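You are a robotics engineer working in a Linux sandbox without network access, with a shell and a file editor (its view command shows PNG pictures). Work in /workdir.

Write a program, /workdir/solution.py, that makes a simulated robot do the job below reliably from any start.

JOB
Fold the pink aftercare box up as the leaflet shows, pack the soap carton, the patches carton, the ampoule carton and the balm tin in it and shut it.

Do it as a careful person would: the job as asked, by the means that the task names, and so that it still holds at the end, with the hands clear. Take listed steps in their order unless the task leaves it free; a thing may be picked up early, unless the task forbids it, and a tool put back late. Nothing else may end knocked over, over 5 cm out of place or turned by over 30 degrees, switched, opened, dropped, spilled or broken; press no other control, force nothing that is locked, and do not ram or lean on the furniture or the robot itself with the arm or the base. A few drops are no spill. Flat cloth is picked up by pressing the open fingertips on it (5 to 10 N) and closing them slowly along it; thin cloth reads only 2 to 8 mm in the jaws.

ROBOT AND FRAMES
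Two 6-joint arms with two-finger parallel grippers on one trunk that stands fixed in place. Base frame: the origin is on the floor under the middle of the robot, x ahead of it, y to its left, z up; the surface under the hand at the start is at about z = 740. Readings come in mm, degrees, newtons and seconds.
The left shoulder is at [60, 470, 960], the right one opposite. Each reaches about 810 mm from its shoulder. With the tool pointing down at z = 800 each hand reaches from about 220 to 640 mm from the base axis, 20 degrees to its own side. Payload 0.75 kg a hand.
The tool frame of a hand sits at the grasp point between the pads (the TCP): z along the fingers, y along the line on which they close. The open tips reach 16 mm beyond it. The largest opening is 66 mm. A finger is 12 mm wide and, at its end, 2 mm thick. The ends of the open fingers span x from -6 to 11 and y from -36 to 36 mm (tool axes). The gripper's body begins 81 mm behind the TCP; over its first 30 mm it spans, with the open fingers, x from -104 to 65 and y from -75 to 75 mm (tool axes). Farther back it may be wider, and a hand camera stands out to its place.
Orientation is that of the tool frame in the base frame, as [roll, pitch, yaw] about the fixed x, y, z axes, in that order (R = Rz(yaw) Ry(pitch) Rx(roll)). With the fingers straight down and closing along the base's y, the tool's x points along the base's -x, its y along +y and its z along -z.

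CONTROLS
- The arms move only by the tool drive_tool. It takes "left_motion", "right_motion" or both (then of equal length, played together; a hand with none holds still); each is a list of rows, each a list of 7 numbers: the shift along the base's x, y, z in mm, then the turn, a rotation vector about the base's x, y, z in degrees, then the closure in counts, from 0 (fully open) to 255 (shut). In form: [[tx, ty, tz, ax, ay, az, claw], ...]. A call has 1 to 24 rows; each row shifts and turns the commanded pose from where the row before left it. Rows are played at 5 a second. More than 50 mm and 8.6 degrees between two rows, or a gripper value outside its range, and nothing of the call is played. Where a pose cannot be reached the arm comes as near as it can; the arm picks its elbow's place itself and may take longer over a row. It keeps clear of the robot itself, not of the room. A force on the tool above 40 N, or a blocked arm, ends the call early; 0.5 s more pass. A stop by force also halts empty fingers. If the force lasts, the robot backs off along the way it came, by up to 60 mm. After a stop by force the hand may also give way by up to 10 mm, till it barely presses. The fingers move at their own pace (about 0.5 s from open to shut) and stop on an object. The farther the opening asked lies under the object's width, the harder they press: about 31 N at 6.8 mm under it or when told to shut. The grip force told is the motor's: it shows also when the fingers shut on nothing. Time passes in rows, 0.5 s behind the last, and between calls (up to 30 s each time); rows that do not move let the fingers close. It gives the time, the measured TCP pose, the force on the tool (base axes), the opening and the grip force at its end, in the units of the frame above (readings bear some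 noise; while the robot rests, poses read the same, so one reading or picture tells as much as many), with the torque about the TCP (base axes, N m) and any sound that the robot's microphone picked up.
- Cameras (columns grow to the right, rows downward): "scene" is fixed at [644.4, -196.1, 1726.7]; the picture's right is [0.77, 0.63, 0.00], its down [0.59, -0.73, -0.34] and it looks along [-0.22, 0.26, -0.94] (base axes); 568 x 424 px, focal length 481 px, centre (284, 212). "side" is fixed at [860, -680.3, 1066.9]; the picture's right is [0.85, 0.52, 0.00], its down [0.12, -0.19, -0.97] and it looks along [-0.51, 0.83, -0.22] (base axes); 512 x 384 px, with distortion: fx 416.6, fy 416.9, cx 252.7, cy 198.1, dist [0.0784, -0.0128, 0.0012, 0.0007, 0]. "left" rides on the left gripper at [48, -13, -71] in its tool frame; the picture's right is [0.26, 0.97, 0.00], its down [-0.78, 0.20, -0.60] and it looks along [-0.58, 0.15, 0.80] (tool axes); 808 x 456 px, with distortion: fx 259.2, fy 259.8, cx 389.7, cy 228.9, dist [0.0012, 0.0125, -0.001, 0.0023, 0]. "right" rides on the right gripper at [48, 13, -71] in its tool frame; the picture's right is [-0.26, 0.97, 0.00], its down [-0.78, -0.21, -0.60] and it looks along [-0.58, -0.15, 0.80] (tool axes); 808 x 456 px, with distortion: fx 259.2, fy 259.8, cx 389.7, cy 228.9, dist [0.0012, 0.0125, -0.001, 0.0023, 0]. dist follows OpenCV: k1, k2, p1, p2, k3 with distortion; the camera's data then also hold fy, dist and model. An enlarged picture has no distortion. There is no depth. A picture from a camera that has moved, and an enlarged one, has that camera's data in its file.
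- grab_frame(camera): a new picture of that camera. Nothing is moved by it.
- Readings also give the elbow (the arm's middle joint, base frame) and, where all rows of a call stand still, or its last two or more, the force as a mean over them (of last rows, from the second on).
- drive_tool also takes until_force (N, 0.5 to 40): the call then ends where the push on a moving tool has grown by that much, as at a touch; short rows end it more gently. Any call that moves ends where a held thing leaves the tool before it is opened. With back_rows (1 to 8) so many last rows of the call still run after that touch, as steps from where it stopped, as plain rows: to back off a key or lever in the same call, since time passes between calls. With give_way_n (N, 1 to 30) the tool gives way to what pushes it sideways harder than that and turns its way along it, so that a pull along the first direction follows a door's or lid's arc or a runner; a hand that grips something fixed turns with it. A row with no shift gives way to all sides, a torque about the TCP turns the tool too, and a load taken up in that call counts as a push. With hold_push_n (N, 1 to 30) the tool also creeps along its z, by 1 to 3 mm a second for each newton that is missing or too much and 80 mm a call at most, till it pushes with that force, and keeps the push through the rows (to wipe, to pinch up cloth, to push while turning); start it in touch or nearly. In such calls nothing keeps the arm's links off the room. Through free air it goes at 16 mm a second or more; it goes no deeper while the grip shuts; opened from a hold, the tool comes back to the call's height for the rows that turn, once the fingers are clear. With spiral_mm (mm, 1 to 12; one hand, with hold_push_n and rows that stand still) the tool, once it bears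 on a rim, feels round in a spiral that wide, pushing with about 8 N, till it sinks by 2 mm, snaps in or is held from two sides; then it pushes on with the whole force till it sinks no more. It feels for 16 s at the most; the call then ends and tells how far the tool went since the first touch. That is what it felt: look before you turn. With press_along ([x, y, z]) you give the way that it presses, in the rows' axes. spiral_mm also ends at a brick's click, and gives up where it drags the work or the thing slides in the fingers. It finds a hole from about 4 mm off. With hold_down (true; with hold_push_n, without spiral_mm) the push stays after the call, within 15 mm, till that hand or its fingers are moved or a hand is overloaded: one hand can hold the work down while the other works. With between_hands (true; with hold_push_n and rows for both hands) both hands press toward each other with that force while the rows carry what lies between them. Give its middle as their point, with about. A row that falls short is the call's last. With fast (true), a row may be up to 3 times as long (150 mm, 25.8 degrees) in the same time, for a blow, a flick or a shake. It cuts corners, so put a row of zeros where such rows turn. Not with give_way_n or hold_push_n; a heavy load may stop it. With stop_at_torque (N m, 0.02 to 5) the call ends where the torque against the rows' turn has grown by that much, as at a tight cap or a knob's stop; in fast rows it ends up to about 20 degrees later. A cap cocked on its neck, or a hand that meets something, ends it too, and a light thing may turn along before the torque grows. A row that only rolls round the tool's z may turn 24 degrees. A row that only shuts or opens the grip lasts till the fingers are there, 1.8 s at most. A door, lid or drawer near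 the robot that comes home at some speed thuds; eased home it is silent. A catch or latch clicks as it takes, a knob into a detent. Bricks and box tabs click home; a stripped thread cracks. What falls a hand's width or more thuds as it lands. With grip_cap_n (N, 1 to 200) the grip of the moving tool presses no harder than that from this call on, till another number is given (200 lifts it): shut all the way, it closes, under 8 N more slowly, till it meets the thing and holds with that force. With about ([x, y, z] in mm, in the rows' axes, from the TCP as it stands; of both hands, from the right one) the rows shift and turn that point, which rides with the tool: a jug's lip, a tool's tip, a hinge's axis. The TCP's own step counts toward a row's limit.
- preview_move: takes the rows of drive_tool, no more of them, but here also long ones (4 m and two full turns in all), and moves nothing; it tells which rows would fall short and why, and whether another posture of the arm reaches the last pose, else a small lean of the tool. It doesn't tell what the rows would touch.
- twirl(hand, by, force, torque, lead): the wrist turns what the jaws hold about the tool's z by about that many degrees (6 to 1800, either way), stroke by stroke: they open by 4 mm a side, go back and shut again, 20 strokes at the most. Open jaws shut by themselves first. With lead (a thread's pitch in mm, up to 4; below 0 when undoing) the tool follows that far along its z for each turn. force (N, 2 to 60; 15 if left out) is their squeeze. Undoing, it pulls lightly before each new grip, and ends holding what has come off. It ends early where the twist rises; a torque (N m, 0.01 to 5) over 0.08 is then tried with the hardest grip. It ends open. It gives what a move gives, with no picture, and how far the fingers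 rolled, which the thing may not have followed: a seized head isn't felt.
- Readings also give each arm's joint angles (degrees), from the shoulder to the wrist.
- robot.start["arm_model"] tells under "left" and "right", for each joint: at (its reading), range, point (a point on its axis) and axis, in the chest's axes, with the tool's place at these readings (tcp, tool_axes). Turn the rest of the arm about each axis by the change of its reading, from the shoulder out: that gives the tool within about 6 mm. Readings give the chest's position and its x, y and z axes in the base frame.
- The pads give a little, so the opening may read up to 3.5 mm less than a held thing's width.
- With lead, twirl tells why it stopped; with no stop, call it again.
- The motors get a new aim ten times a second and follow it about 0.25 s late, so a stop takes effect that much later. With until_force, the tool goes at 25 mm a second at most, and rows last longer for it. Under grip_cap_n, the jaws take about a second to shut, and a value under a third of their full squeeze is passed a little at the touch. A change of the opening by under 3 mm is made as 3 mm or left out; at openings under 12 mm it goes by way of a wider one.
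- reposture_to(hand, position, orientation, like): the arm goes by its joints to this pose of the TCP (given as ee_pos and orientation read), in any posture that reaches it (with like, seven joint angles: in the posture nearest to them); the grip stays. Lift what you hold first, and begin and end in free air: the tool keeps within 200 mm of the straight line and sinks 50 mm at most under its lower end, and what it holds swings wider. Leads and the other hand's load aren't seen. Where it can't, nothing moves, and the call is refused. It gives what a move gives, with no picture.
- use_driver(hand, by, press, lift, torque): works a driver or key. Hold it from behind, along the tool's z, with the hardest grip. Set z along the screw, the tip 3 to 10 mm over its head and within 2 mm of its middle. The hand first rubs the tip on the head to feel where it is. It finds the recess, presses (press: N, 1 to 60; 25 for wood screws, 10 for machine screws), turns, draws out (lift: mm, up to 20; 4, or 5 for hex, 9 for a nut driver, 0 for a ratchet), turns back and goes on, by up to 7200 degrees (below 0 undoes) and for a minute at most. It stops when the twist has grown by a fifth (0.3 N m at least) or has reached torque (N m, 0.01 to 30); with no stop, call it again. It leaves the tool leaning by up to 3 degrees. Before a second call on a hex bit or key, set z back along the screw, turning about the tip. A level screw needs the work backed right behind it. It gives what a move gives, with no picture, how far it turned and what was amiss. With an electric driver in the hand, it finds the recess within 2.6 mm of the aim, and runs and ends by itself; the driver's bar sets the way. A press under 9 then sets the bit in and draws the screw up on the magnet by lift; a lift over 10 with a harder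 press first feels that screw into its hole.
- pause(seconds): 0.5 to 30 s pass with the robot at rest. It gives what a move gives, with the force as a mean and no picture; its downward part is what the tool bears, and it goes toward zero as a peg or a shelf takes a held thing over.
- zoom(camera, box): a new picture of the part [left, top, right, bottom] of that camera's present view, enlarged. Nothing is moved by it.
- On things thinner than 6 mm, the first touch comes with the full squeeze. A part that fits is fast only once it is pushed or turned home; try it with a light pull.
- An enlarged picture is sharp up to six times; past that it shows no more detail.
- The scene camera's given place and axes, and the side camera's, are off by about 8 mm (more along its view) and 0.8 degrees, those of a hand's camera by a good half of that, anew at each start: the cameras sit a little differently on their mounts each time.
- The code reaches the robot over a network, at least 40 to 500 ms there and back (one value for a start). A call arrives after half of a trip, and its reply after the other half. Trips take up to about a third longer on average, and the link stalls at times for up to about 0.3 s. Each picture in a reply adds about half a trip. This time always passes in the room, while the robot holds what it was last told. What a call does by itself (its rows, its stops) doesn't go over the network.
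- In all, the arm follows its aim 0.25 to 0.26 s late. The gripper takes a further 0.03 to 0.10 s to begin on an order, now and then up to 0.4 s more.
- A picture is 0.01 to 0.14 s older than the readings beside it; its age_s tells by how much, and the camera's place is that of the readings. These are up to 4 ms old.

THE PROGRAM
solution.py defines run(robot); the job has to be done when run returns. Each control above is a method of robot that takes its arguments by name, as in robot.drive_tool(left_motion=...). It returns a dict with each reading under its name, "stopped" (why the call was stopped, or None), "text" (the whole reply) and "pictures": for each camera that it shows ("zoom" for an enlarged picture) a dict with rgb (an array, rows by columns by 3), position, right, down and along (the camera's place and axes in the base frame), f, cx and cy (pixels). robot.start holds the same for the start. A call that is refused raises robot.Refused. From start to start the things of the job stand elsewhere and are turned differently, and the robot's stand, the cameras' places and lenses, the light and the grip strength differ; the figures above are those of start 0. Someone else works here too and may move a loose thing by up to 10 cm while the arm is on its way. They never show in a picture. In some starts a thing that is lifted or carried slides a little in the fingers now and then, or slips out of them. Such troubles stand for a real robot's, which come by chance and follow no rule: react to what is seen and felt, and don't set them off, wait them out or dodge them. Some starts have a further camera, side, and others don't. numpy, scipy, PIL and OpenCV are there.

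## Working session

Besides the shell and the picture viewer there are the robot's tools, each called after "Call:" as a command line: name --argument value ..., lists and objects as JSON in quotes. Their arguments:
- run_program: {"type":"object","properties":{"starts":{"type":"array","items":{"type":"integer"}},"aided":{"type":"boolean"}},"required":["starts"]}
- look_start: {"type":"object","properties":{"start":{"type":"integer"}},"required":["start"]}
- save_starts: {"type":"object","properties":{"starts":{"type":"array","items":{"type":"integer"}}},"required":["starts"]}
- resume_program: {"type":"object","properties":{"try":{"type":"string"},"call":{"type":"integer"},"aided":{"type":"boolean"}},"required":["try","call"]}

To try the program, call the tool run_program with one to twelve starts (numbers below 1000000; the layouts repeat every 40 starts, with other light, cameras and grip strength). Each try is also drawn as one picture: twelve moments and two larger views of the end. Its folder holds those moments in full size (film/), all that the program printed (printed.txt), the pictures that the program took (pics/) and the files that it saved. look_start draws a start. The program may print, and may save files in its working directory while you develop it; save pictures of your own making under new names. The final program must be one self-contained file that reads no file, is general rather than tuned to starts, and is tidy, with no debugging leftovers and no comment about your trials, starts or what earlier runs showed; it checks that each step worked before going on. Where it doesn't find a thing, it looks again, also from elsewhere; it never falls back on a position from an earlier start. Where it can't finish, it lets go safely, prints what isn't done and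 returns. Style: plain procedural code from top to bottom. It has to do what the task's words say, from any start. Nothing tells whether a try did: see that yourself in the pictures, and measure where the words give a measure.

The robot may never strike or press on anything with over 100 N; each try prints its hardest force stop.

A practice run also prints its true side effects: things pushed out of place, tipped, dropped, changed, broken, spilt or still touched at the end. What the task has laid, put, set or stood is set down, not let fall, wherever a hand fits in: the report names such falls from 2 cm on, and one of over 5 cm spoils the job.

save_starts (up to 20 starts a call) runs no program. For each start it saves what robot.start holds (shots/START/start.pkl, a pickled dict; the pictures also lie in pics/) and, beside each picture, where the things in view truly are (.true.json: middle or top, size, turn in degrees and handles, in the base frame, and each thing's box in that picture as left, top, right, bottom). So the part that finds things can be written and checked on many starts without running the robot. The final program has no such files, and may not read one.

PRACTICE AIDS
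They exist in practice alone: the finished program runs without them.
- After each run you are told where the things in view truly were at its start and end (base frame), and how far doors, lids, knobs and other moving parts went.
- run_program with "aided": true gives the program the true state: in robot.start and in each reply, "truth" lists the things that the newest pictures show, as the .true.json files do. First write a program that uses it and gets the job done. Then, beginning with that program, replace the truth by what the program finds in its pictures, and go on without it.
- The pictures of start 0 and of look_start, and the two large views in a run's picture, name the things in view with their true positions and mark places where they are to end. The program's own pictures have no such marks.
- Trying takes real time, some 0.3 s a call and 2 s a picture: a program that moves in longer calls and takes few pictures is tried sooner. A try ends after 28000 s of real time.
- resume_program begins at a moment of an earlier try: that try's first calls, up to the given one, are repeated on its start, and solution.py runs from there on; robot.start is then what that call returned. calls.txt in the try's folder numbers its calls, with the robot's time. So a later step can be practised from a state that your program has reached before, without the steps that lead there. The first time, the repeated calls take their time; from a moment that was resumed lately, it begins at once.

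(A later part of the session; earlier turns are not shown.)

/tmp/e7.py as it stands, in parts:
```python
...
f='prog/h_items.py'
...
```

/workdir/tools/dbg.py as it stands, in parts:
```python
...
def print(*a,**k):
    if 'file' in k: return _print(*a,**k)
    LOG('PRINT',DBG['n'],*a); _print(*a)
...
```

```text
truly, parts that move: pink aftercare box left back ear turns from 90 (shut) to 0 (open) degrees: 0 at the start, -13 to 148.9 on the way, 89.5 at the end; pink aftercare box back wall turns from 90 (shut) to 0 (open) degrees: -0 at the start, -3 to 90.5 on the way, 87.6 at the end; pink aftercare box left side turns from 90 (shut) to 0 (open) degrees: -0 at the start, -0 to 140.9 on the way, 89.7 at the end; pink aftercare box left lid wing turns from 90 (shut) to 0 (open) degrees: 0 at the start, 0 to 153.5 on the way, 89.5 at the end; pink aftercare box lid turns from 90 (shut) to 0 (open) degrees: -0 at the start, -0.5 to 94 on the way, 93.8 at the end; pink aftercare box left front ear turns from 90 (shut) to 0 (open) degrees: -0 at the start, -13.1 to 134.3 on the way, 89.6 at the end; pink aftercare box front wall turns from 90 (shut) to 0 (open) degrees: -0 at the start, -0.2 to 90.7 on the way, 89.5 at the end; pink aftercare box right back ear turns from 90 (shut) to 0 (open) degrees: 0 at the start, -13.5 to 143.9 on the way, 89.5 at the end

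start 104: the program ran to its end; ended at 1871 s after 858 calls; force stops 0; side effects: none; picture: runs/096_start104/film.png
truly, at the start (base frame, mm): pink aftercare box middle [353.0, 144.0, 741.0], turned -43.0 degrees; soap carton middle [490.0, -91.0, 758.0], turned -43.0 degrees; pink aftercare box inside top [354.0, 145.0, 743.0], turned -43.0 degrees; patches carton middle [639.0, -79.0, 757.0], turned -43.0 degrees; ampoule carton middle [566.0, -11.0, 757.0], turned -43.0 degrees; balm tin middle [563.0, -159.0, 757.0], turned -43.0 degrees; pink aftercare box front wall middle [291.0, 76.0, 741.0], turned to -0.0 degrees (shut 90.0, open 0.0); pink aftercare box wall top middle [271.0, 55.0, 741.0], turned to -0.0 degrees (shut 90.0, open 0.0); pink aftercare box inner wall middle [252.0, 34.0, 741.0], turned to -0.0 degrees (shut 90.0, open 0.0); pink aftercare box left front ear middle [208.0, 152.0, 741.0], turned to -0.0 degrees (shut 90.0, open 0.0); pink aftercare box left side middle [270.0, 220.0, 741.0], turned to -0.0 degrees (shut 90.0, open 0.0); pink aftercare box right front ear middle [373.0, 0.0, 741.0], turned to -0.0 degrees (shut 90.0, open 0.0); pink aftercare box right side middle [436.0, 68.0, 741.0], turned to -0.0 degrees (shut 90.0, open 0.0); pink aftercare box back wall middle [415.0, 212.0, 741.0], turned to -0.0 degrees (shut 90.0, open 0.0); pink aftercare box left back ear middle [333.0, 287.0, 741.0], turned to 0.0 degrees (shut 90.0, open 0.0); pink aftercare box right back ear middle [498.0, 136.0, 741.0], turned to 0.0 degrees (shut 90.0, open 0.0)
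truly, at the end (base frame, mm): pink aftercare box middle [343.0, 51.0, 741.0], turned -42.0 degrees; soap carton middle [335.0, 94.0, 753.0], turned -43.0 degrees; pink aftercare box inside top [344.0, 52.0, 743.0], turned -42.0 degrees; patches carton middle [391.0, 46.0, 752.0], turned -41.0 degrees; ampoule carton middle [356.0, 14.0, 752.0], turned -40.0 degrees; balm tin middle [303.0, 56.0, 752.0], turned -30.0 degrees; pink aftercare box left back ear middle [342.0, 137.0, 767.0], turned to 89.4 degrees (shut 90.0, open 0.0); pink aftercare box left lid wing middle [284.0, 109.0, 773.0], turned to 87.9 degrees (shut 90.0, open 0.0); pink aftercare box left side middle [278.0, 108.0, 767.0], turned to 89.6 degrees (shut 90.0, open 0.0); pink aftercare box back wall middle [388.0, 101.0, 767.0], turned to 87.5 degrees (shut 90.0, open 0.0); pink aftercare box lid middle [348.0, 56.0, 792.0], turned to 93.1 degrees (shut 90.0, open 0.0); pink aftercare box right back ear middle [429.0, 59.0, 767.0], turned to 89.4 degrees (shut 90.0, open 0.0); pink aftercare box right front ear middle [344.0, -35.0, 767.0], turned to 89.6 degrees (shut 90.0, open 0.0); pink aftercare box left front ear middle [258.0, 41.0, 767.0], turned to 89.6 degrees (shut 90.0, open 0.0); pink aftercare box wall top middle [301.0, 3.0, 792.0], turned to 92.1 degrees (shut 90.0, open 0.0); pink aftercare box lid flap middle [306.0, 9.0, 770.0], turned to 86.0 degrees (shut 90.0, open 0.0)
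truly, parts that move: pink aftercare box front wall turns from 90 (shut) to 0 (open) degrees: -0 at the start, -0.4 to 90.5 on the way, 89.5 at the end; pink aftercare box wall top turns from 90 (shut) to 0 (open) degrees: -0 at the start, -0.8 to 92.5 on the way, 92.1 at the end; pink aftercare box inner wall turns from 90 (shut) to 0 (open) degrees: -0 at the start, -0 to 123.9 on the way, 87.8 at the end; pink aftercare box left front ear turns from 90 (shut) to 0 (open) degrees: -0 at the start, -13.7 to 133 on the way, 89.6 at the end; pink aftercare box left side turns from 90 (shut) to 0 (open) degrees: -0 at the start, -0 to 141.2 on the way, 89.6 at the end; pink aftercare box right front ear turns from 90 (shut) to 0 (open) degrees: -0 at the start, -7.4 to 132 on the way, 89.6 at the end; pink aftercare box right side turns from 90 (shut) to 0 (open) degrees: -0 at the start, -0 to 138.1 on the way, 89.6 at the end; pink aftercare box back wall turns from 90 (shut) to 0 (open) degrees: -0 at the start, -5 to 90.5 on the way, 87.5 at the end
Trying again: the balm tin has slipped out of the fingers
```

View /workdir/runs/096_start93/film.png

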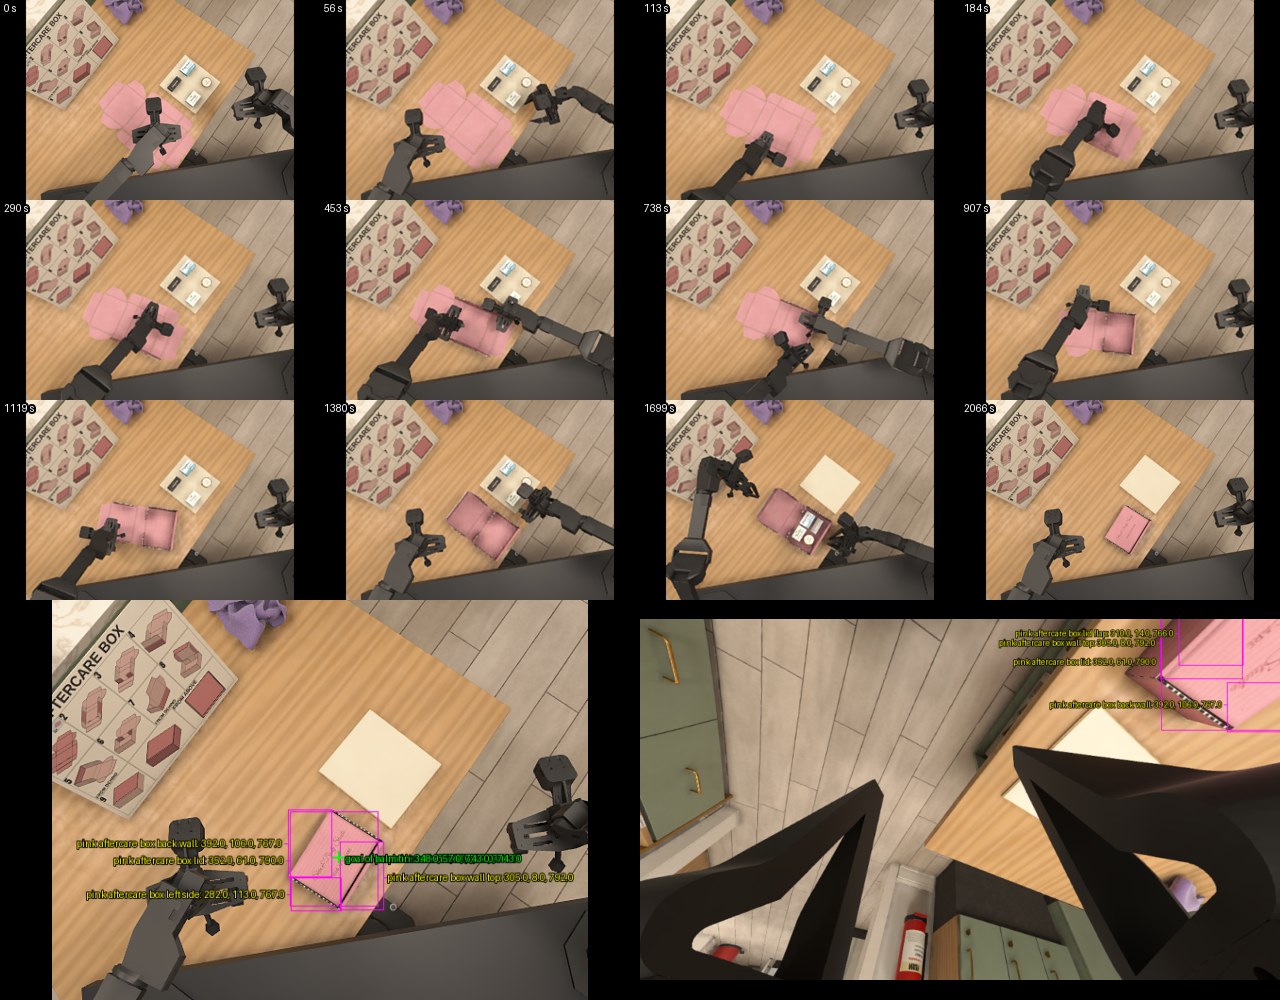

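View /workdir/runs/096_start94/film.png

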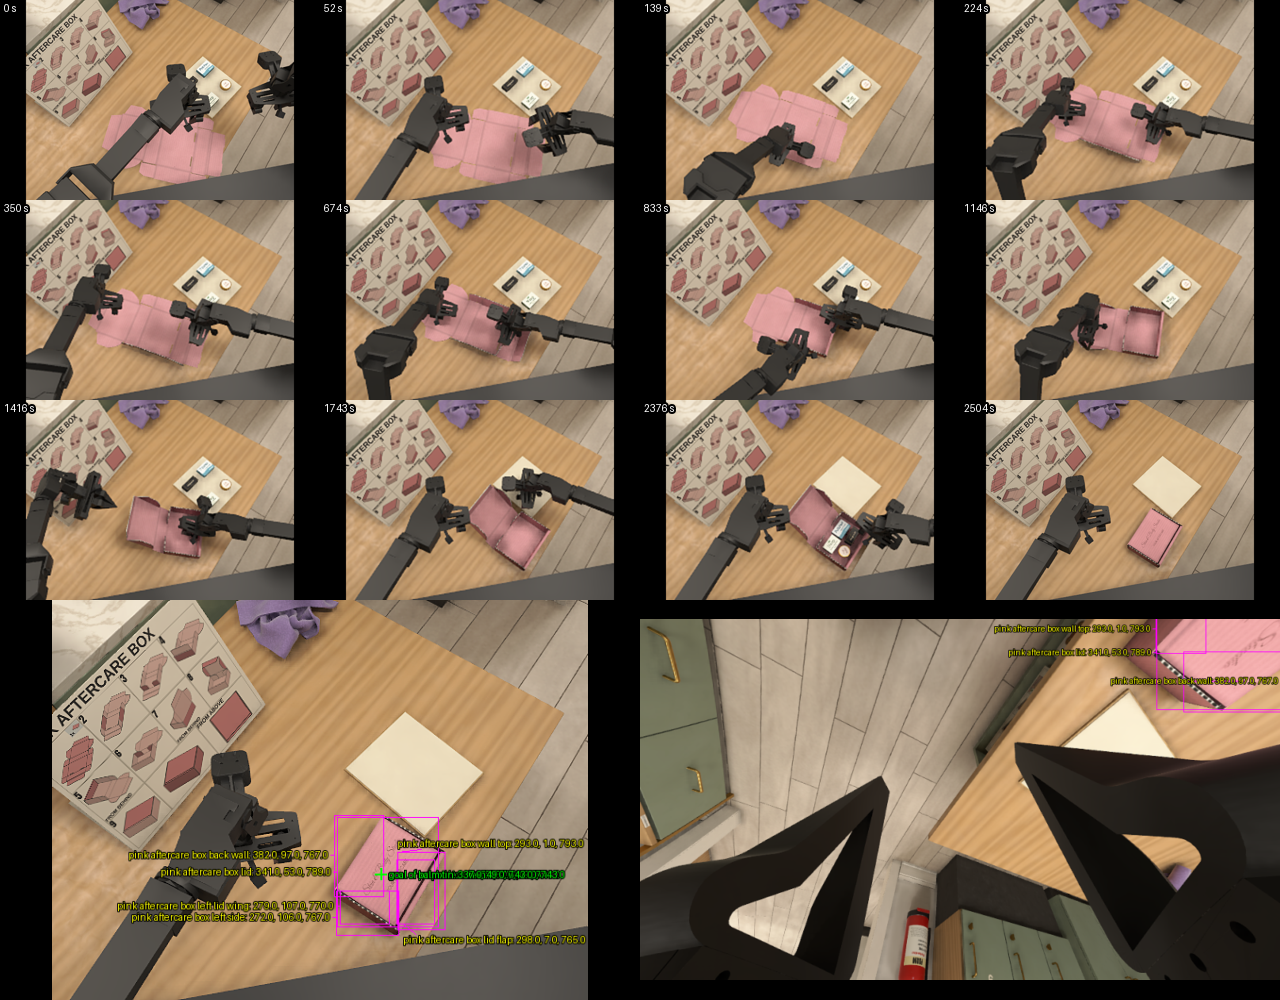

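```bash
cd /workdir; ls runs/096_start93 runs/096_start93/film; ls runs/096_start93/pics | tail -30; tail -n 150 runs/096_start93/calls.txt | cut -c1-150 | grep -v drive_tool | head -80; cat tools/pics.py
```

```text
runs/096_start93:
calls.txt
film
film.png
pics
printed.txt
solution.py

runs/096_start93/film:
00_0s.png
01_56s.png
02_113s.png
03_184s.png
04_290s.png
05_453s.png
06_738s.png
07_907s.png
08_1119s.png
09_1380s.png
10_1699s.png
11_2066s.png
847_left.json
847_left.png
860_right.json
860_right.png
883_left.json
883_left.png
887_right.json
887_right.png
891_left.json
891_left.png
904_right.json
904_right.png
921_left.json
921_left.png
925_right.json
925_right.png
929_left.json
929_left.png
942_right.json
942_right.png
959_left.json
959_left.png
966_left.json
966_left.png
972_right.json
972_right.png
983_right.json
983_right.png
987_left.json
987_left.png
817 1764.2 s pause
818 1764.4 s grab_frame
821 1771.6 s pause
822 1771.8 s grab_frame
825 1778.6 s pause
826 1778.9 s grab_frame
834 1800.8 s pause
837 1806.4 s pause
838 1806.6 s grab_frame
849 1829.8 s pause
854 1841.0 s pause
855 1841.3 s grab_frame
858 1848.3 s pause
859 1848.5 s grab_frame
862 1855.2 s pause
863 1855.4 s grab_frame
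871 1877.2 s pause
874 1882.7 s pause
875 1882.9 s grab_frame
886 1905.8 s pause
891 1916.9 s pause
892 1917.2 s grab_frame
898 1928.3 s pause
899 1928.5 s grab_frame
904 1939.3 s pause
905 1939.5 s grab_frame
915 1960.6 s pause
916 1960.8 s grab_frame
919 1967.5 s pause
920 1967.7 s grab_frame
928 1990.0 s pause
931 1995.5 s pause
932 1995.7 s grab_frame
942 2017.0 s pause
947 2028.3 s pause
948 2028.5 s grab_frame
951 2035.7 s pause
952 2035.9 s grab_frame
957 2050.6 s pause
961 2062.3 s pause
962 2062.5 s grab_frame
# pics.py run n1 n2 ... : sheet of the pictures taken at these (program) call numbers -> /tmp/a.png
import sys; A=sys.argv[1:]; sys.argv=sys.argv[:1]
exec(open('/workdir/tools/show.py').read())
ims=[]
for a in A:
    if '_' in a: d='/workdir/runs/'+a; continue
    im=cv2.imread(picfile(d,int(a)))[:,:,::-1].copy(); im=cv2.resize(im,(520,int(520*im.shape[0]/im.shape[1]))); cv2.putText(im,a,(5,20),0,.7,(255,0,0),2); ims.append(im)
util.sheet(ims,'/tmp/a.png',2 if len(ims)<5 else 3,1.0)
```

```bash
cd /workdir && python - <<'E'
import cv2,numpy as np,glob,os
def sheet(d,names,out,cols=3):
    ims=[]
    for n in names:
        im=cv2.imread(f'{d}/pics/{n}'); im=cv2.resize(im,(520,293)); cv2.putText(im,n,(5,20),0,.6,(0,0,255),2); ims.append(im)
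    while len(ims)%cols: ims.append(np.zeros_like(ims[0]))
    cv2.imwrite(out,np.vstack([np.hstack(ims[i:i+cols]) for i in range(0,len(ims),cols)]))
d='runs/096_start93'
fs=sorted([os.path.basename(f) for f in glob.glob(d+'/pics/*.png')],key=lambda s:int(s.split('_')[0]))
print(fs[-24:])
sheet(d,fs[-21:-6],'/tmp/a.png')
d='runs/096_start94'
fs=sorted([os.path.basename(f) for f in glob.glob(d+'/pics/*.png')],key=lambda s:int(s.split('_')[0]))
print(len(fs),[f[:-4] for f in fs[-230:]])
E
```

```text
['814_right.png', '820_right.png', '827_right.png', '832_right.png', '843_right.png', '847_left.png', '860_right.png', '883_left.png', '887_right.png', '891_left.png', '904_right.png', '921_left.png', '925_right.png', '929_left.png', '942_right.png', '959_left.png', '966_left.png', '972_right.png', '983_right.png', '987_left.png', '1000_right.png', '1016_left.png', '1020_right.png', '1030_left.png']
228 ['000_scene', '000_left', '000_right', '000_side', '006_left', '009_left', '013_left', '017_left', '022_left', '026_left', '033_right', '037_right', '040_right', '044_right', '048_right', '053_left', '064_left', '069_left', '085_left', '101_left', '119_left', '129_left', '132_left', '141_left', '146_left', '160_left', '163_left', '172_left', '177_left', '190_left', '194_left', '203_left', '206_left', '214_left', '220_left', '233_left', '248_left', '262_left', '266_left', '275_left', '279_left', '284_right', '293_right', '296_right', '305_right', '312_left', '316_left', '328_left', '341_left', '353_left', '356_left', '365_left', '369_left', '374_right', '384_right', '406_left', '432_right', '436_right', '444_left', '453_left', '456_left', '464_left', '471_left', '485_right', '497_left', '500_left', '512_left', '529_left', '541_left', '545_right', '557_left', '560_left', '572_left',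 '586_left', '602_right', '614_left', '617_left', '628_left', '631_left', '644_left', '656_left', '667_left', '672_right', '677_left', '687_left', '696_left', '706_left', '713_right', '725_right', '729_right', '733_right', '738_right', '742_right', '746_right', '750_right', '754_right', '758_right', '761_right', '764_right', '767_right', '770_right', '776_right', '779_right', '782_right', '785_right', '790_right', '793_right', '802_right', '805_right', '808_right', '812_right', '816_right', '820_right', '827_right', '830_right', '833_right', '837_right', '842_right', '846_right', '852_right', '855_right', '858_right', '861_right', '868_right', '871_right', '874_right', '877_right', '884_right', '887_right', '890_right', '893_right', '896_right', '906_right', '909_right', '912_right', '915_right', '922_right', '925_right', '928_right', '931_right', '934_right', '943_right', '946_right', '949_right', '952_right', '959_right', '963_right', '966_right', '969_right', '972_right', '981_right', '984_right', '987_right', '990_right', '997_right', '1000_right', '1003_right', '1006_right', '1009_right', '1018_right', '1021_right', '1024_right', '1028_right', '1041_left', '1045_right', '1048_right', '1051_right', '1054_right', '1057_right', '1066_right', '1069_right', '1072_right', '1075_right', '1082_right', '1085_right', '1089_right', '1092_right', '1095_right', '1104_right', '1107_right', '1110_right', '1113_right', '1120_right', '1123_right', '1126_right', '1130_right', '1133_right', '1136_right', '1141_right', '1144_right', '1147_right', '1150_right', '1153_right', '1164_right', '1167_right', '1170_right', '1173_right', '1177_right', '1183_right', '1190_right', '1194_right', '1197_right', '1200_right', '1203_right', '1209_right', '1216_right', '1220_right', '1223_right', '1226_right',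 '1238_right', '1241_right', '1244_right', '1253_right', '1256_right', '1259_right', '1265_right', '1272_right', '1276_right', '1279_right', '1285_right', '1292_right', '1297_right', '1309_right', '1313_left', '1325_right', '1344_left', '1348_right', '1358_left']
```

View /tmp/a.png

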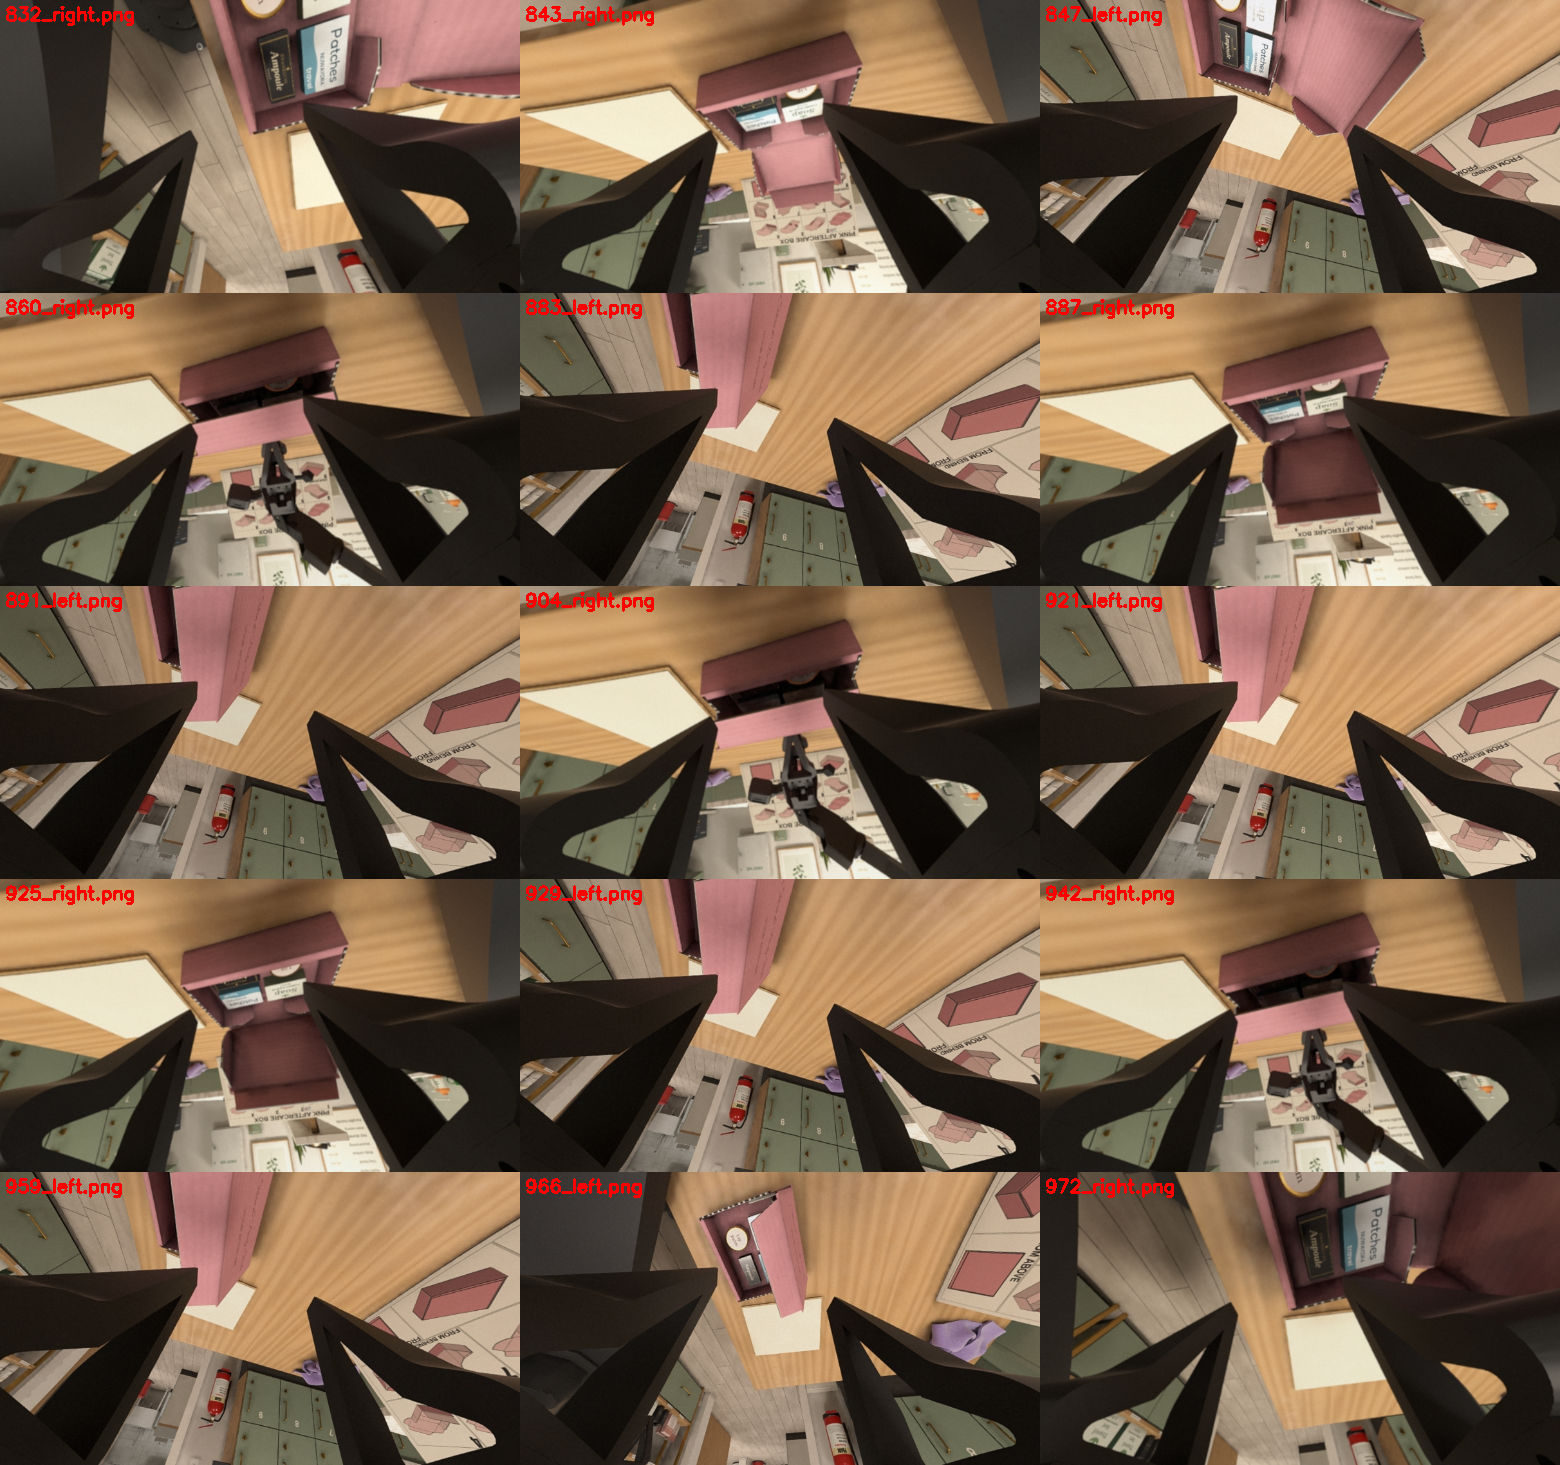

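```bash
cd /workdir && cat > tools/sheet.py <<'E'
# sheet.py run n1 n2 ... (file numbers) -> /tmp/a.png
import cv2,numpy as np,glob,os,sys
d='/workdir/runs/'+sys.argv[1]; ims=[]; cols=3
for n in sys.argv[2:]:
    f=glob.glob(f'{d}/pics/{int(n):03d}_*.png')[0]
    im=cv2.resize(cv2.imread(f),(520,293)); cv2.putText(im,os.path.basename(f)[:-4],(5,20),0,.6,(0,0,255),2); ims.append(im)
while len(ims)%cols: ims.append(np.zeros_like(ims[0]))
cv2.imwrite('/tmp/a.png',np.vstack([np.hstack(ims[i:i+cols]) for i in range(0,len(ims),cols)]))
E
python tools/sheet.py 096_start94 761 770 776 793 802 820 846 868 896 934 1028 1057 1095 1136 1164
```

```text
(no output)
```

View /tmp/a.png

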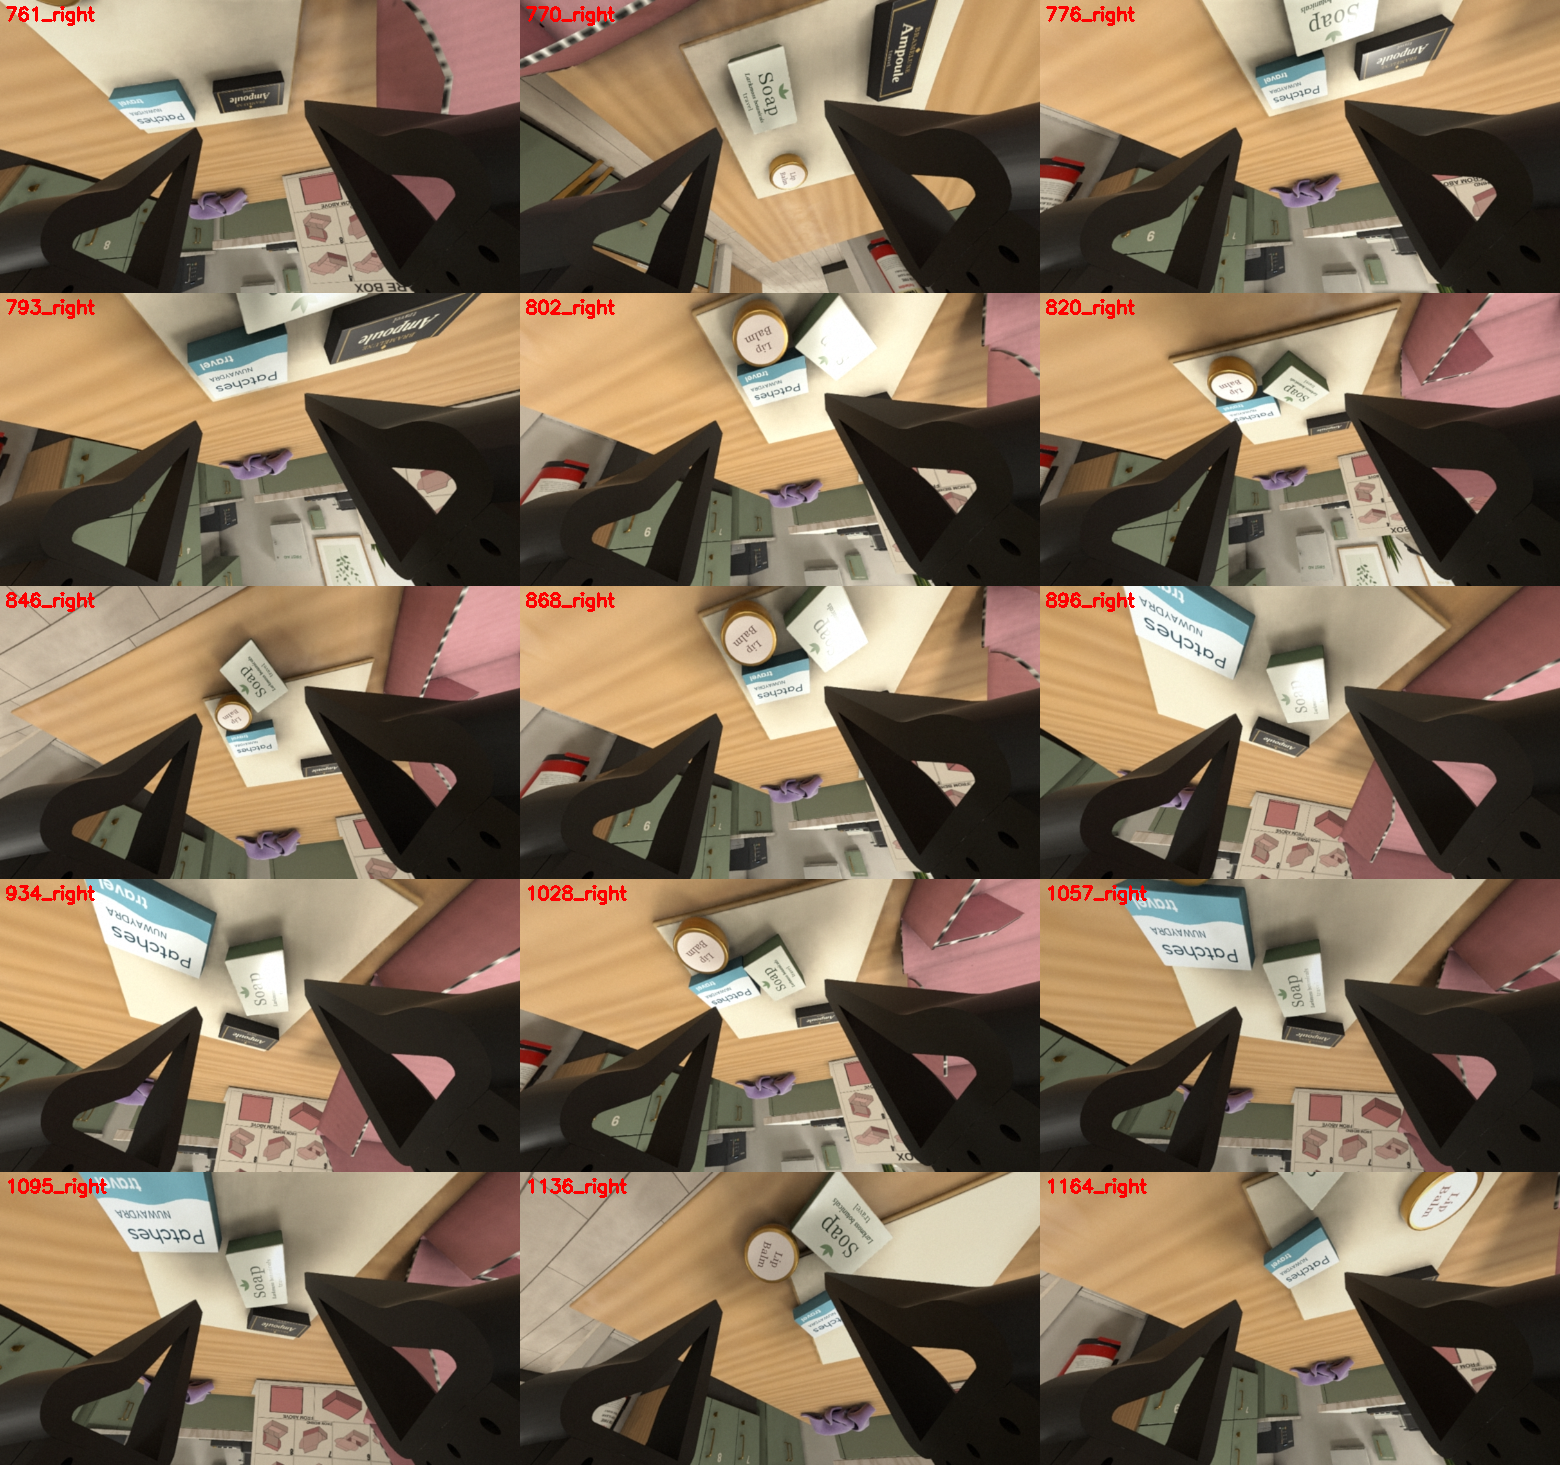

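```bash
cd /workdir && ls tools exp src_exp keep | head -150; cat tools/dbg.py; python -c "import mujoco" ; python -c "import pymunk"; python -c "import shapely"
```

```text
exp:
c0.py
c1.py
cal.py
caldata.pkl
catch.py
e1.py
e2.py
e3.py
e4.py
e5.py
e6.py
front.py
itemdata.py
j_shut_A.txt
peekroll.py
peekshut.py
push_lid_old.txt
two.py
wingshove.py

keep:
final095.py
prog095

src_exp:
kin0.py
mot0.py
vis0.py

tools:
body.py
build.py
catch2.py
catches.py
clear.py
contact.py
dbg.py
dry.py
dry_extra.keep
dry_extra.py
ed.py
evali.py
evalv.py
fingerfit.py
forces.py
it.py
l.sh
last.py
lastpics.py
margin.py
mk.py
mount.py
off.py
pics.py
ridge.py
servo.py
sheet.py
show.py
showi.py
step.sh
tr.sh
tuck.py
util.py
vt.py
# ---- dev harness
import pickle,sys,base64,zlib
DBG=dict(n=0,truth=[],looks=[]); FIRST,LAST,BLOB=0,99,{}; WATCH=True
SHORT={n:''.join(w[0] for w in n.split()) for n in NAMES[1:]}; SHORT.update(lid='lid',flap='fl')
def LOG(*a): print(*a,file=open('log.txt','a'))
def r1(v,k=1): return str(np.round(np.asarray(v,float),k).tolist()).replace(' ','').replace('.0,',',').replace('.0]',']')
def truth_of(T):
    out={}
    for t in T or []:
        n=t['name'].replace('pink aftercare box ','').replace('lid wing','wing').replace('lid flap','flap')
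        if 'now' in t and n in SHORT: out[n]=t['now']
        elif t['name']=='pink aftercare box': out['box']=t
        elif t['name'].endswith(('carton','tin','board')): out[t['name'].split()[0]]=t
    return out
class Spy:
    def __init__(s,r): s.r=r; s.start=r.start; s.Refused=r.Refused
    def __getattr__(s,k):
        def f(**kw):
            DBG['n']+=1
            try: z=getattr(s.r,k)(**kw)
            except s.Refused as e: LOG('  REFUSED',DBG['n'],str(e)[:150]); raise
            if z.get('pictures'):
                DBG['truth']=truth_of(z.get('truth')); DBG['pic']=DBG['n']
                if 'heard' in z.get('text',''): LOG('  HEARD in picture',DBG['n'])
            else:
                o=[l[:130] for l in z.get('text','').split('\n') if l and not l.startswith(('clock','left_','right_','chest','truth','left joints','right joints')) and 'left the tool' not in l]
                o=[l for l in o if not l.startswith('stops so far')]
                if o: LOG('  TEXT',DBG['n'],o[:2])
                if 'box' in state and 'aim' in arms.get('right',{}):
                    state['readings']=z; f=sys._getframe(1)
                    while f.f_code.co_name in('go','play','wait','set_command','resync','go'): f=f.f_back
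                    hs=[h for h in HANDS if h+'_motion' in kw] or HANDS
                    _print(DBG['n'],f.f_code.co_name,'STOP'*bool(z['stopped']),*[f"{h[0]} {r1(tip_now(h))} off {r1((chain(arms[h]['model'],true_joints(h))[0]-arms[h]['aim'].p)@state['box'][0])} F {r1(reading(h,'wrist_force')@state['box'][0],0)} w {reading(h,'gripper_width')}/{arms[h]['aim'].width:.0f} g {reading(h,'grip_force')}" for h in hs],file=open('trace.txt','a'))
            return z
        return f
def peek(tag='',zoom=None,size=150):
    """truth from the fixed cameras, and maybe a close side picture"""
    if not WATCH or DBG.get('dry'): return
    T={}
    for cam in ('side',) if 'side' in DBG['cams'] else ('scene',):
        sd=DBG['cams'][cam]; d=in_base(state['box'],np.array(zoom or (0,40,30),float))-sd['position']; D=d@sd['along']; u=sd['f']*(d@sd['right'])/D+sd['cx']; v=sd['f']*(d@sd['down'])/D+sd['cy']; w=(size if zoom else 260)*sd['f']/D
        state['robot'].zoom(camera=cam,box=[max(0,int(u-w)),max(0,int(v-w*.75)),min(sd['size'][1],int(u+w)),min(sd['size'][0],int(v+w*.75))]); T.update(DBG['truth'])
    b=T.get('box'); LOG('   ~',tag,DBG['n'],' '.join(f'{SHORT[k]}{v:.0f}' for k,v in T.items() if k in SHORT and abs(v)>2),b and r1(b['centre'][:2]+[b['yaw'],b['tilt']],0))
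_see_box,_look,_hand_view=see_box,look,hand_view
def see_box(view,doubt,*a):
    fit=DBG['fit']=_see_box(view,doubt,*a); DBG['searches']+=1; return fit
_weigh_in=weigh_in
def weigh_in(hand,fit,still):
    r=_weigh_in(hand,fit,still)
    if r: DBG['fit']=fit
    return r
def look(hand,doubt=(),still=False):
    rec=dict(hand=hand,doubt=doubt,box=state['box'],angles=dict(state['angles']),estimate=state['estimate'].copy(),mount=arms[hand]['mount'],model=arms[hand]['model'],calibrated=state['calibrated'],covariance=state['covariance'].copy(),still=still)
    DBG['searches']=0; ok=_look(hand,doubt,still); fit=DBG['fit']; T=DBG['truth']; b=T.get('box')
    rec.update(n=DBG['pic'],truth=T,ok=ok,readings={k:v for k,v in state['readings'].items() if k.startswith(hand)}); DBG['looks'].append(rec); pickle.dump(DBG['looks'],open('looks.pkl','wb'))
    f=sys._getframe(1)
    while f.f_code.co_name in('approach','<genexpr>','<lambda>','wrapped','look_at_panel','look_at_front','look_at_lid'): f=f.f_back
    A=fit['angles']; show=[k for k in A if any(k in g for g in doubt) or abs(A[k]-T.get(k,A[k]))>5]
    if rec['calibrated'] or not ok: LOG(' look',DBG['pic'],f.f_code.co_name,hand[0],'' if ok else 'FAILED',['','','direct','wide'][DBG['searches']],f"{fit['found']}/{fit['share']:.2f}/{fit['sure']:.1f}",r1([*state['box'][1][:2],yaw_of(state['box'][0])],0),
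        'err',b and r1([*(state['box'][1][:2]-b['centre'][:2]),yaw_of(state['box'][0])-b['yaw']],0),'nudge',r1(abs(state['estimate'][NUDGES[hand]]).max()),' '.join(f"{SHORT[k]}={A[k]:.0f}({T.get(k,np.nan):.0f})" for k in show))
    return ok
def logged(name,after=None):
    g=globals()[name]
    def wrapped(*a,**k):
        r=g(*a,**k); LOG('  ',name,DBG['n'],*[r1(x) if isinstance(x,float) else x for x in a if isinstance(x,(str,int,float))],'->',r1(r) if isinstance(r,float) else r if isinstance(r,(bool,int)) else '',after(*a) if after else ''); return r
    globals()[name]=wrapped
_fit_item,_look_for=fit_item,look_for; DBG['items']=[]
def fit_item(view,name,near,span):
    r=_fit_item(view,name,near,span)
    if span>6: DBG['ifit']=r
    return r
def look_for(name,near,span,*o):
    before=dict(state['items']); ok=_look_for(name,near,span,*o); p,m,most,col=DBG['ifit']; T=DBG['truth']; t=T.get(name.split()[0]); f=sys._getframe(1)
    while f.f_code.co_name in('still_there','<genexpr>','wrapped'): f=f.f_back
    DBG['items'].append(dict(tag=f.f_code.co_name+' '+name,name=name,near=near,span=span,items=before,n=DBG['pic'],truth=T,box=state['box'],angles=dict(state['angles']),estimate=state['estimate'].copy(),mount=arms['right']['mount'],model=arms['right']['model'],readings={k:x for k,x in state['readings'].items() if k.startswith('right')})); pickle.dump(DBG['items'],open('items.pkl','wb'))
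    LOG(' item',DBG['pic'],f.f_code.co_name,name[:4],'' if ok is not None else 'FAILED',f'{m:.0f}/{most:.0f}/{col:.0f}','in box',r1((p[:3]-UP*ITEMS[name].size[2]/2-state['box'][1])@state['box'][0],0),'err',t and r1([*(p[:3]-t['centre']),(p[5]-t['yaw']+90)%180-90 if name!=TIN else 0],0),t and t['tilt'] or '')
    return ok
for n_ in ('pick_up','shove','rake','move_aside','swing_lid_over','tuck_flap','shut_on_edge','catch_edge','bend_panel','slide_blank','roll_front','press_tabs_home','lift_lid','push_lid_up','land_on_ridge'): logged(n_)
_wait=wait
def wait(s):
    _wait(s)
    if s>=2: peek(sys._getframe(1).f_code.co_name)
_print=print
def print(*a,**k):
    if 'file' in k: return _print(*a,**k)
    LOG('PRINT',DBG['n'],*a); _print(*a)
def mark(k):
    pickle.dump((k,DBG['n'],DBG['cams'],{a:b for a,b in state.items() if a not in('robot','readings')},{h:{a:(tuple(b) if a=='aim' else b) for a,b in arms[h].items()} for h in HANDS},{a:b for a,b in state['readings'].items() if a!='pictures'}),open(f'st_{k}.pkl','wb'))
def run(robot):
    robot=Spy(robot); first=FIRST
    if BLOB:
        first,DBG['n'],DBG['cams'],s,a,r=pickle.loads(zlib.decompress(base64.b64decode(BLOB[min(BLOB,key=lambda k:np.abs(np.array(k)-np.r_[robot.start['left_ee_pos'],robot.start['right_ee_pos']]).sum())]))); state.update({'guesses':(),**s},robot=robot,readings=r); arms.update(a)
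        for h in HANDS: arms[h]['aim']=Pose(*arms[h]['aim']); arms[h].setdefault('last',(*arms[h]['sent'],0)); arms[h]['adrift']=True
    else:
        DBG['cams']={c:{**{k:v for k,v in p.items() if k!='rgb'},'size':p['rgb'].shape} for c,p in robot.start['pictures'].items()}; start_up(robot)
    for k,(name,step) in list(enumerate(STEPS))[first:LAST+1]:
        LOG('STEP',k,name,'call',DBG['n'],'t',round(state['readings']['clock'])); mark(k)
        if not attempt(name,step): LOG('GAVE UP'); return
        if k==0: LOG('  offsets',r1(state['estimate'][:12]))
    LOG('END call',DBG['n'],'t',round(state['readings']['clock'])); mark(k+1); peek('end')Traceback (most recent call last):
  File "<string>", line 1, in <module>
    import pymunk
ModuleNotFoundError: No module named 'pymunk'
Traceback (most recent call last):
  File "<string>", line 1, in <module>
    import shapely
ModuleNotFoundError: No module named 'shapely'
```

```bash
cd /workdir; cat tools/tuck.py tools/step.sh tools/tr.sh
```

```text
import sys,glob,re,numpy as np
for d in sorted(glob.glob('/workdir/runs/'+sys.argv[1]+'*')):
    tr={int(l.split()[0]):l for l in open(d+'/trace.txt')}; L=open(d+'/log.txt').readlines()
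    def rear(n):
        m=re.search(r' l \[(.*?)\] off \[(.*?)\].*? w ([\d.]+)',tr[n]); return f"{float(m[1].split(',')[1])+float(m[3])/2*.669:.0f}({float(m[2].split(',')[1]):.0f})" if m else ''
    for i,l in enumerate(L):
        m=re.match(r' look (\d+) swing_lid_over r',l)
        if not m or 'FAILED' in l: continue
        n=int(m[1]); a=eval(re.search(r'(\[\S*\]) err',l)[1]); e=re.search(r'err (\[\S*\])',l)
        if not e: continue
        t0=np.array(a)-eval(e[1]); t1=None
        for k in L[i+1:]:
            e=re.search(r'(\[\S*\]) err (\[\S*\])',k)
            if e: t1=np.array(eval(e[1]))-eval(e[2]); break
        ya=np.radians(t0[2]); slide=(t1-t0)[:2]@(-np.sin(ya),np.cos(ya))
        ns=[]; k=n+1
        while k in tr and re.search('tuck_flap|bear_down',tr[k]): ns.append(k); k+=1
        offs=[re.search(r' r \[.*?\] off \[(.*?)\]',tr[k]) for k in ns]
        print(d[-3:],'rear',rear(n-1),*[rear(k) for k in ns if ' l [' in tr[k]][:4],f'slide {slide:.0f}',*re.findall(r'(?:bw|lid|fl)=\S+',l),'| r y',*[f"{float(o[1].split(',')[1]):.0f}" for o in offs if o][:12],'z',*[f"{float(o[1].split(',')[2]):.0f}" for o in offs if o][3:12],'FAIL' if 'PRINT' in L[i+2] else '')
#!/bin/bash
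# step.sh run K [regex] : log lines of step K for all starts of that run (run may be 069 or 069_start10)
for d in /workdir/runs/$1*; do echo "== $(basename $d)"; awk -v k="$2" '/^STEP/{p=($2==k)} p' $d/log.txt | grep -E "${3:-.}" | sed -E 's/\.0([],])/\1/g; s/, /,/g; s/ (lfe90|rfe90|ls89|rs89)//g' | cut -c1-${W:-170}; done
#!/bin/bash
# tr.sh run from to [regex]
awk -v a=$2 -v b=$3 '$1>=a && $1<=b' /workdir/runs/$1/trace.txt | grep -E "${4:-.}" | sed -E 's/\.0([],])/\1/g; s/, /,/g; s/  / /g' | cut -c1-${W:-200}
```

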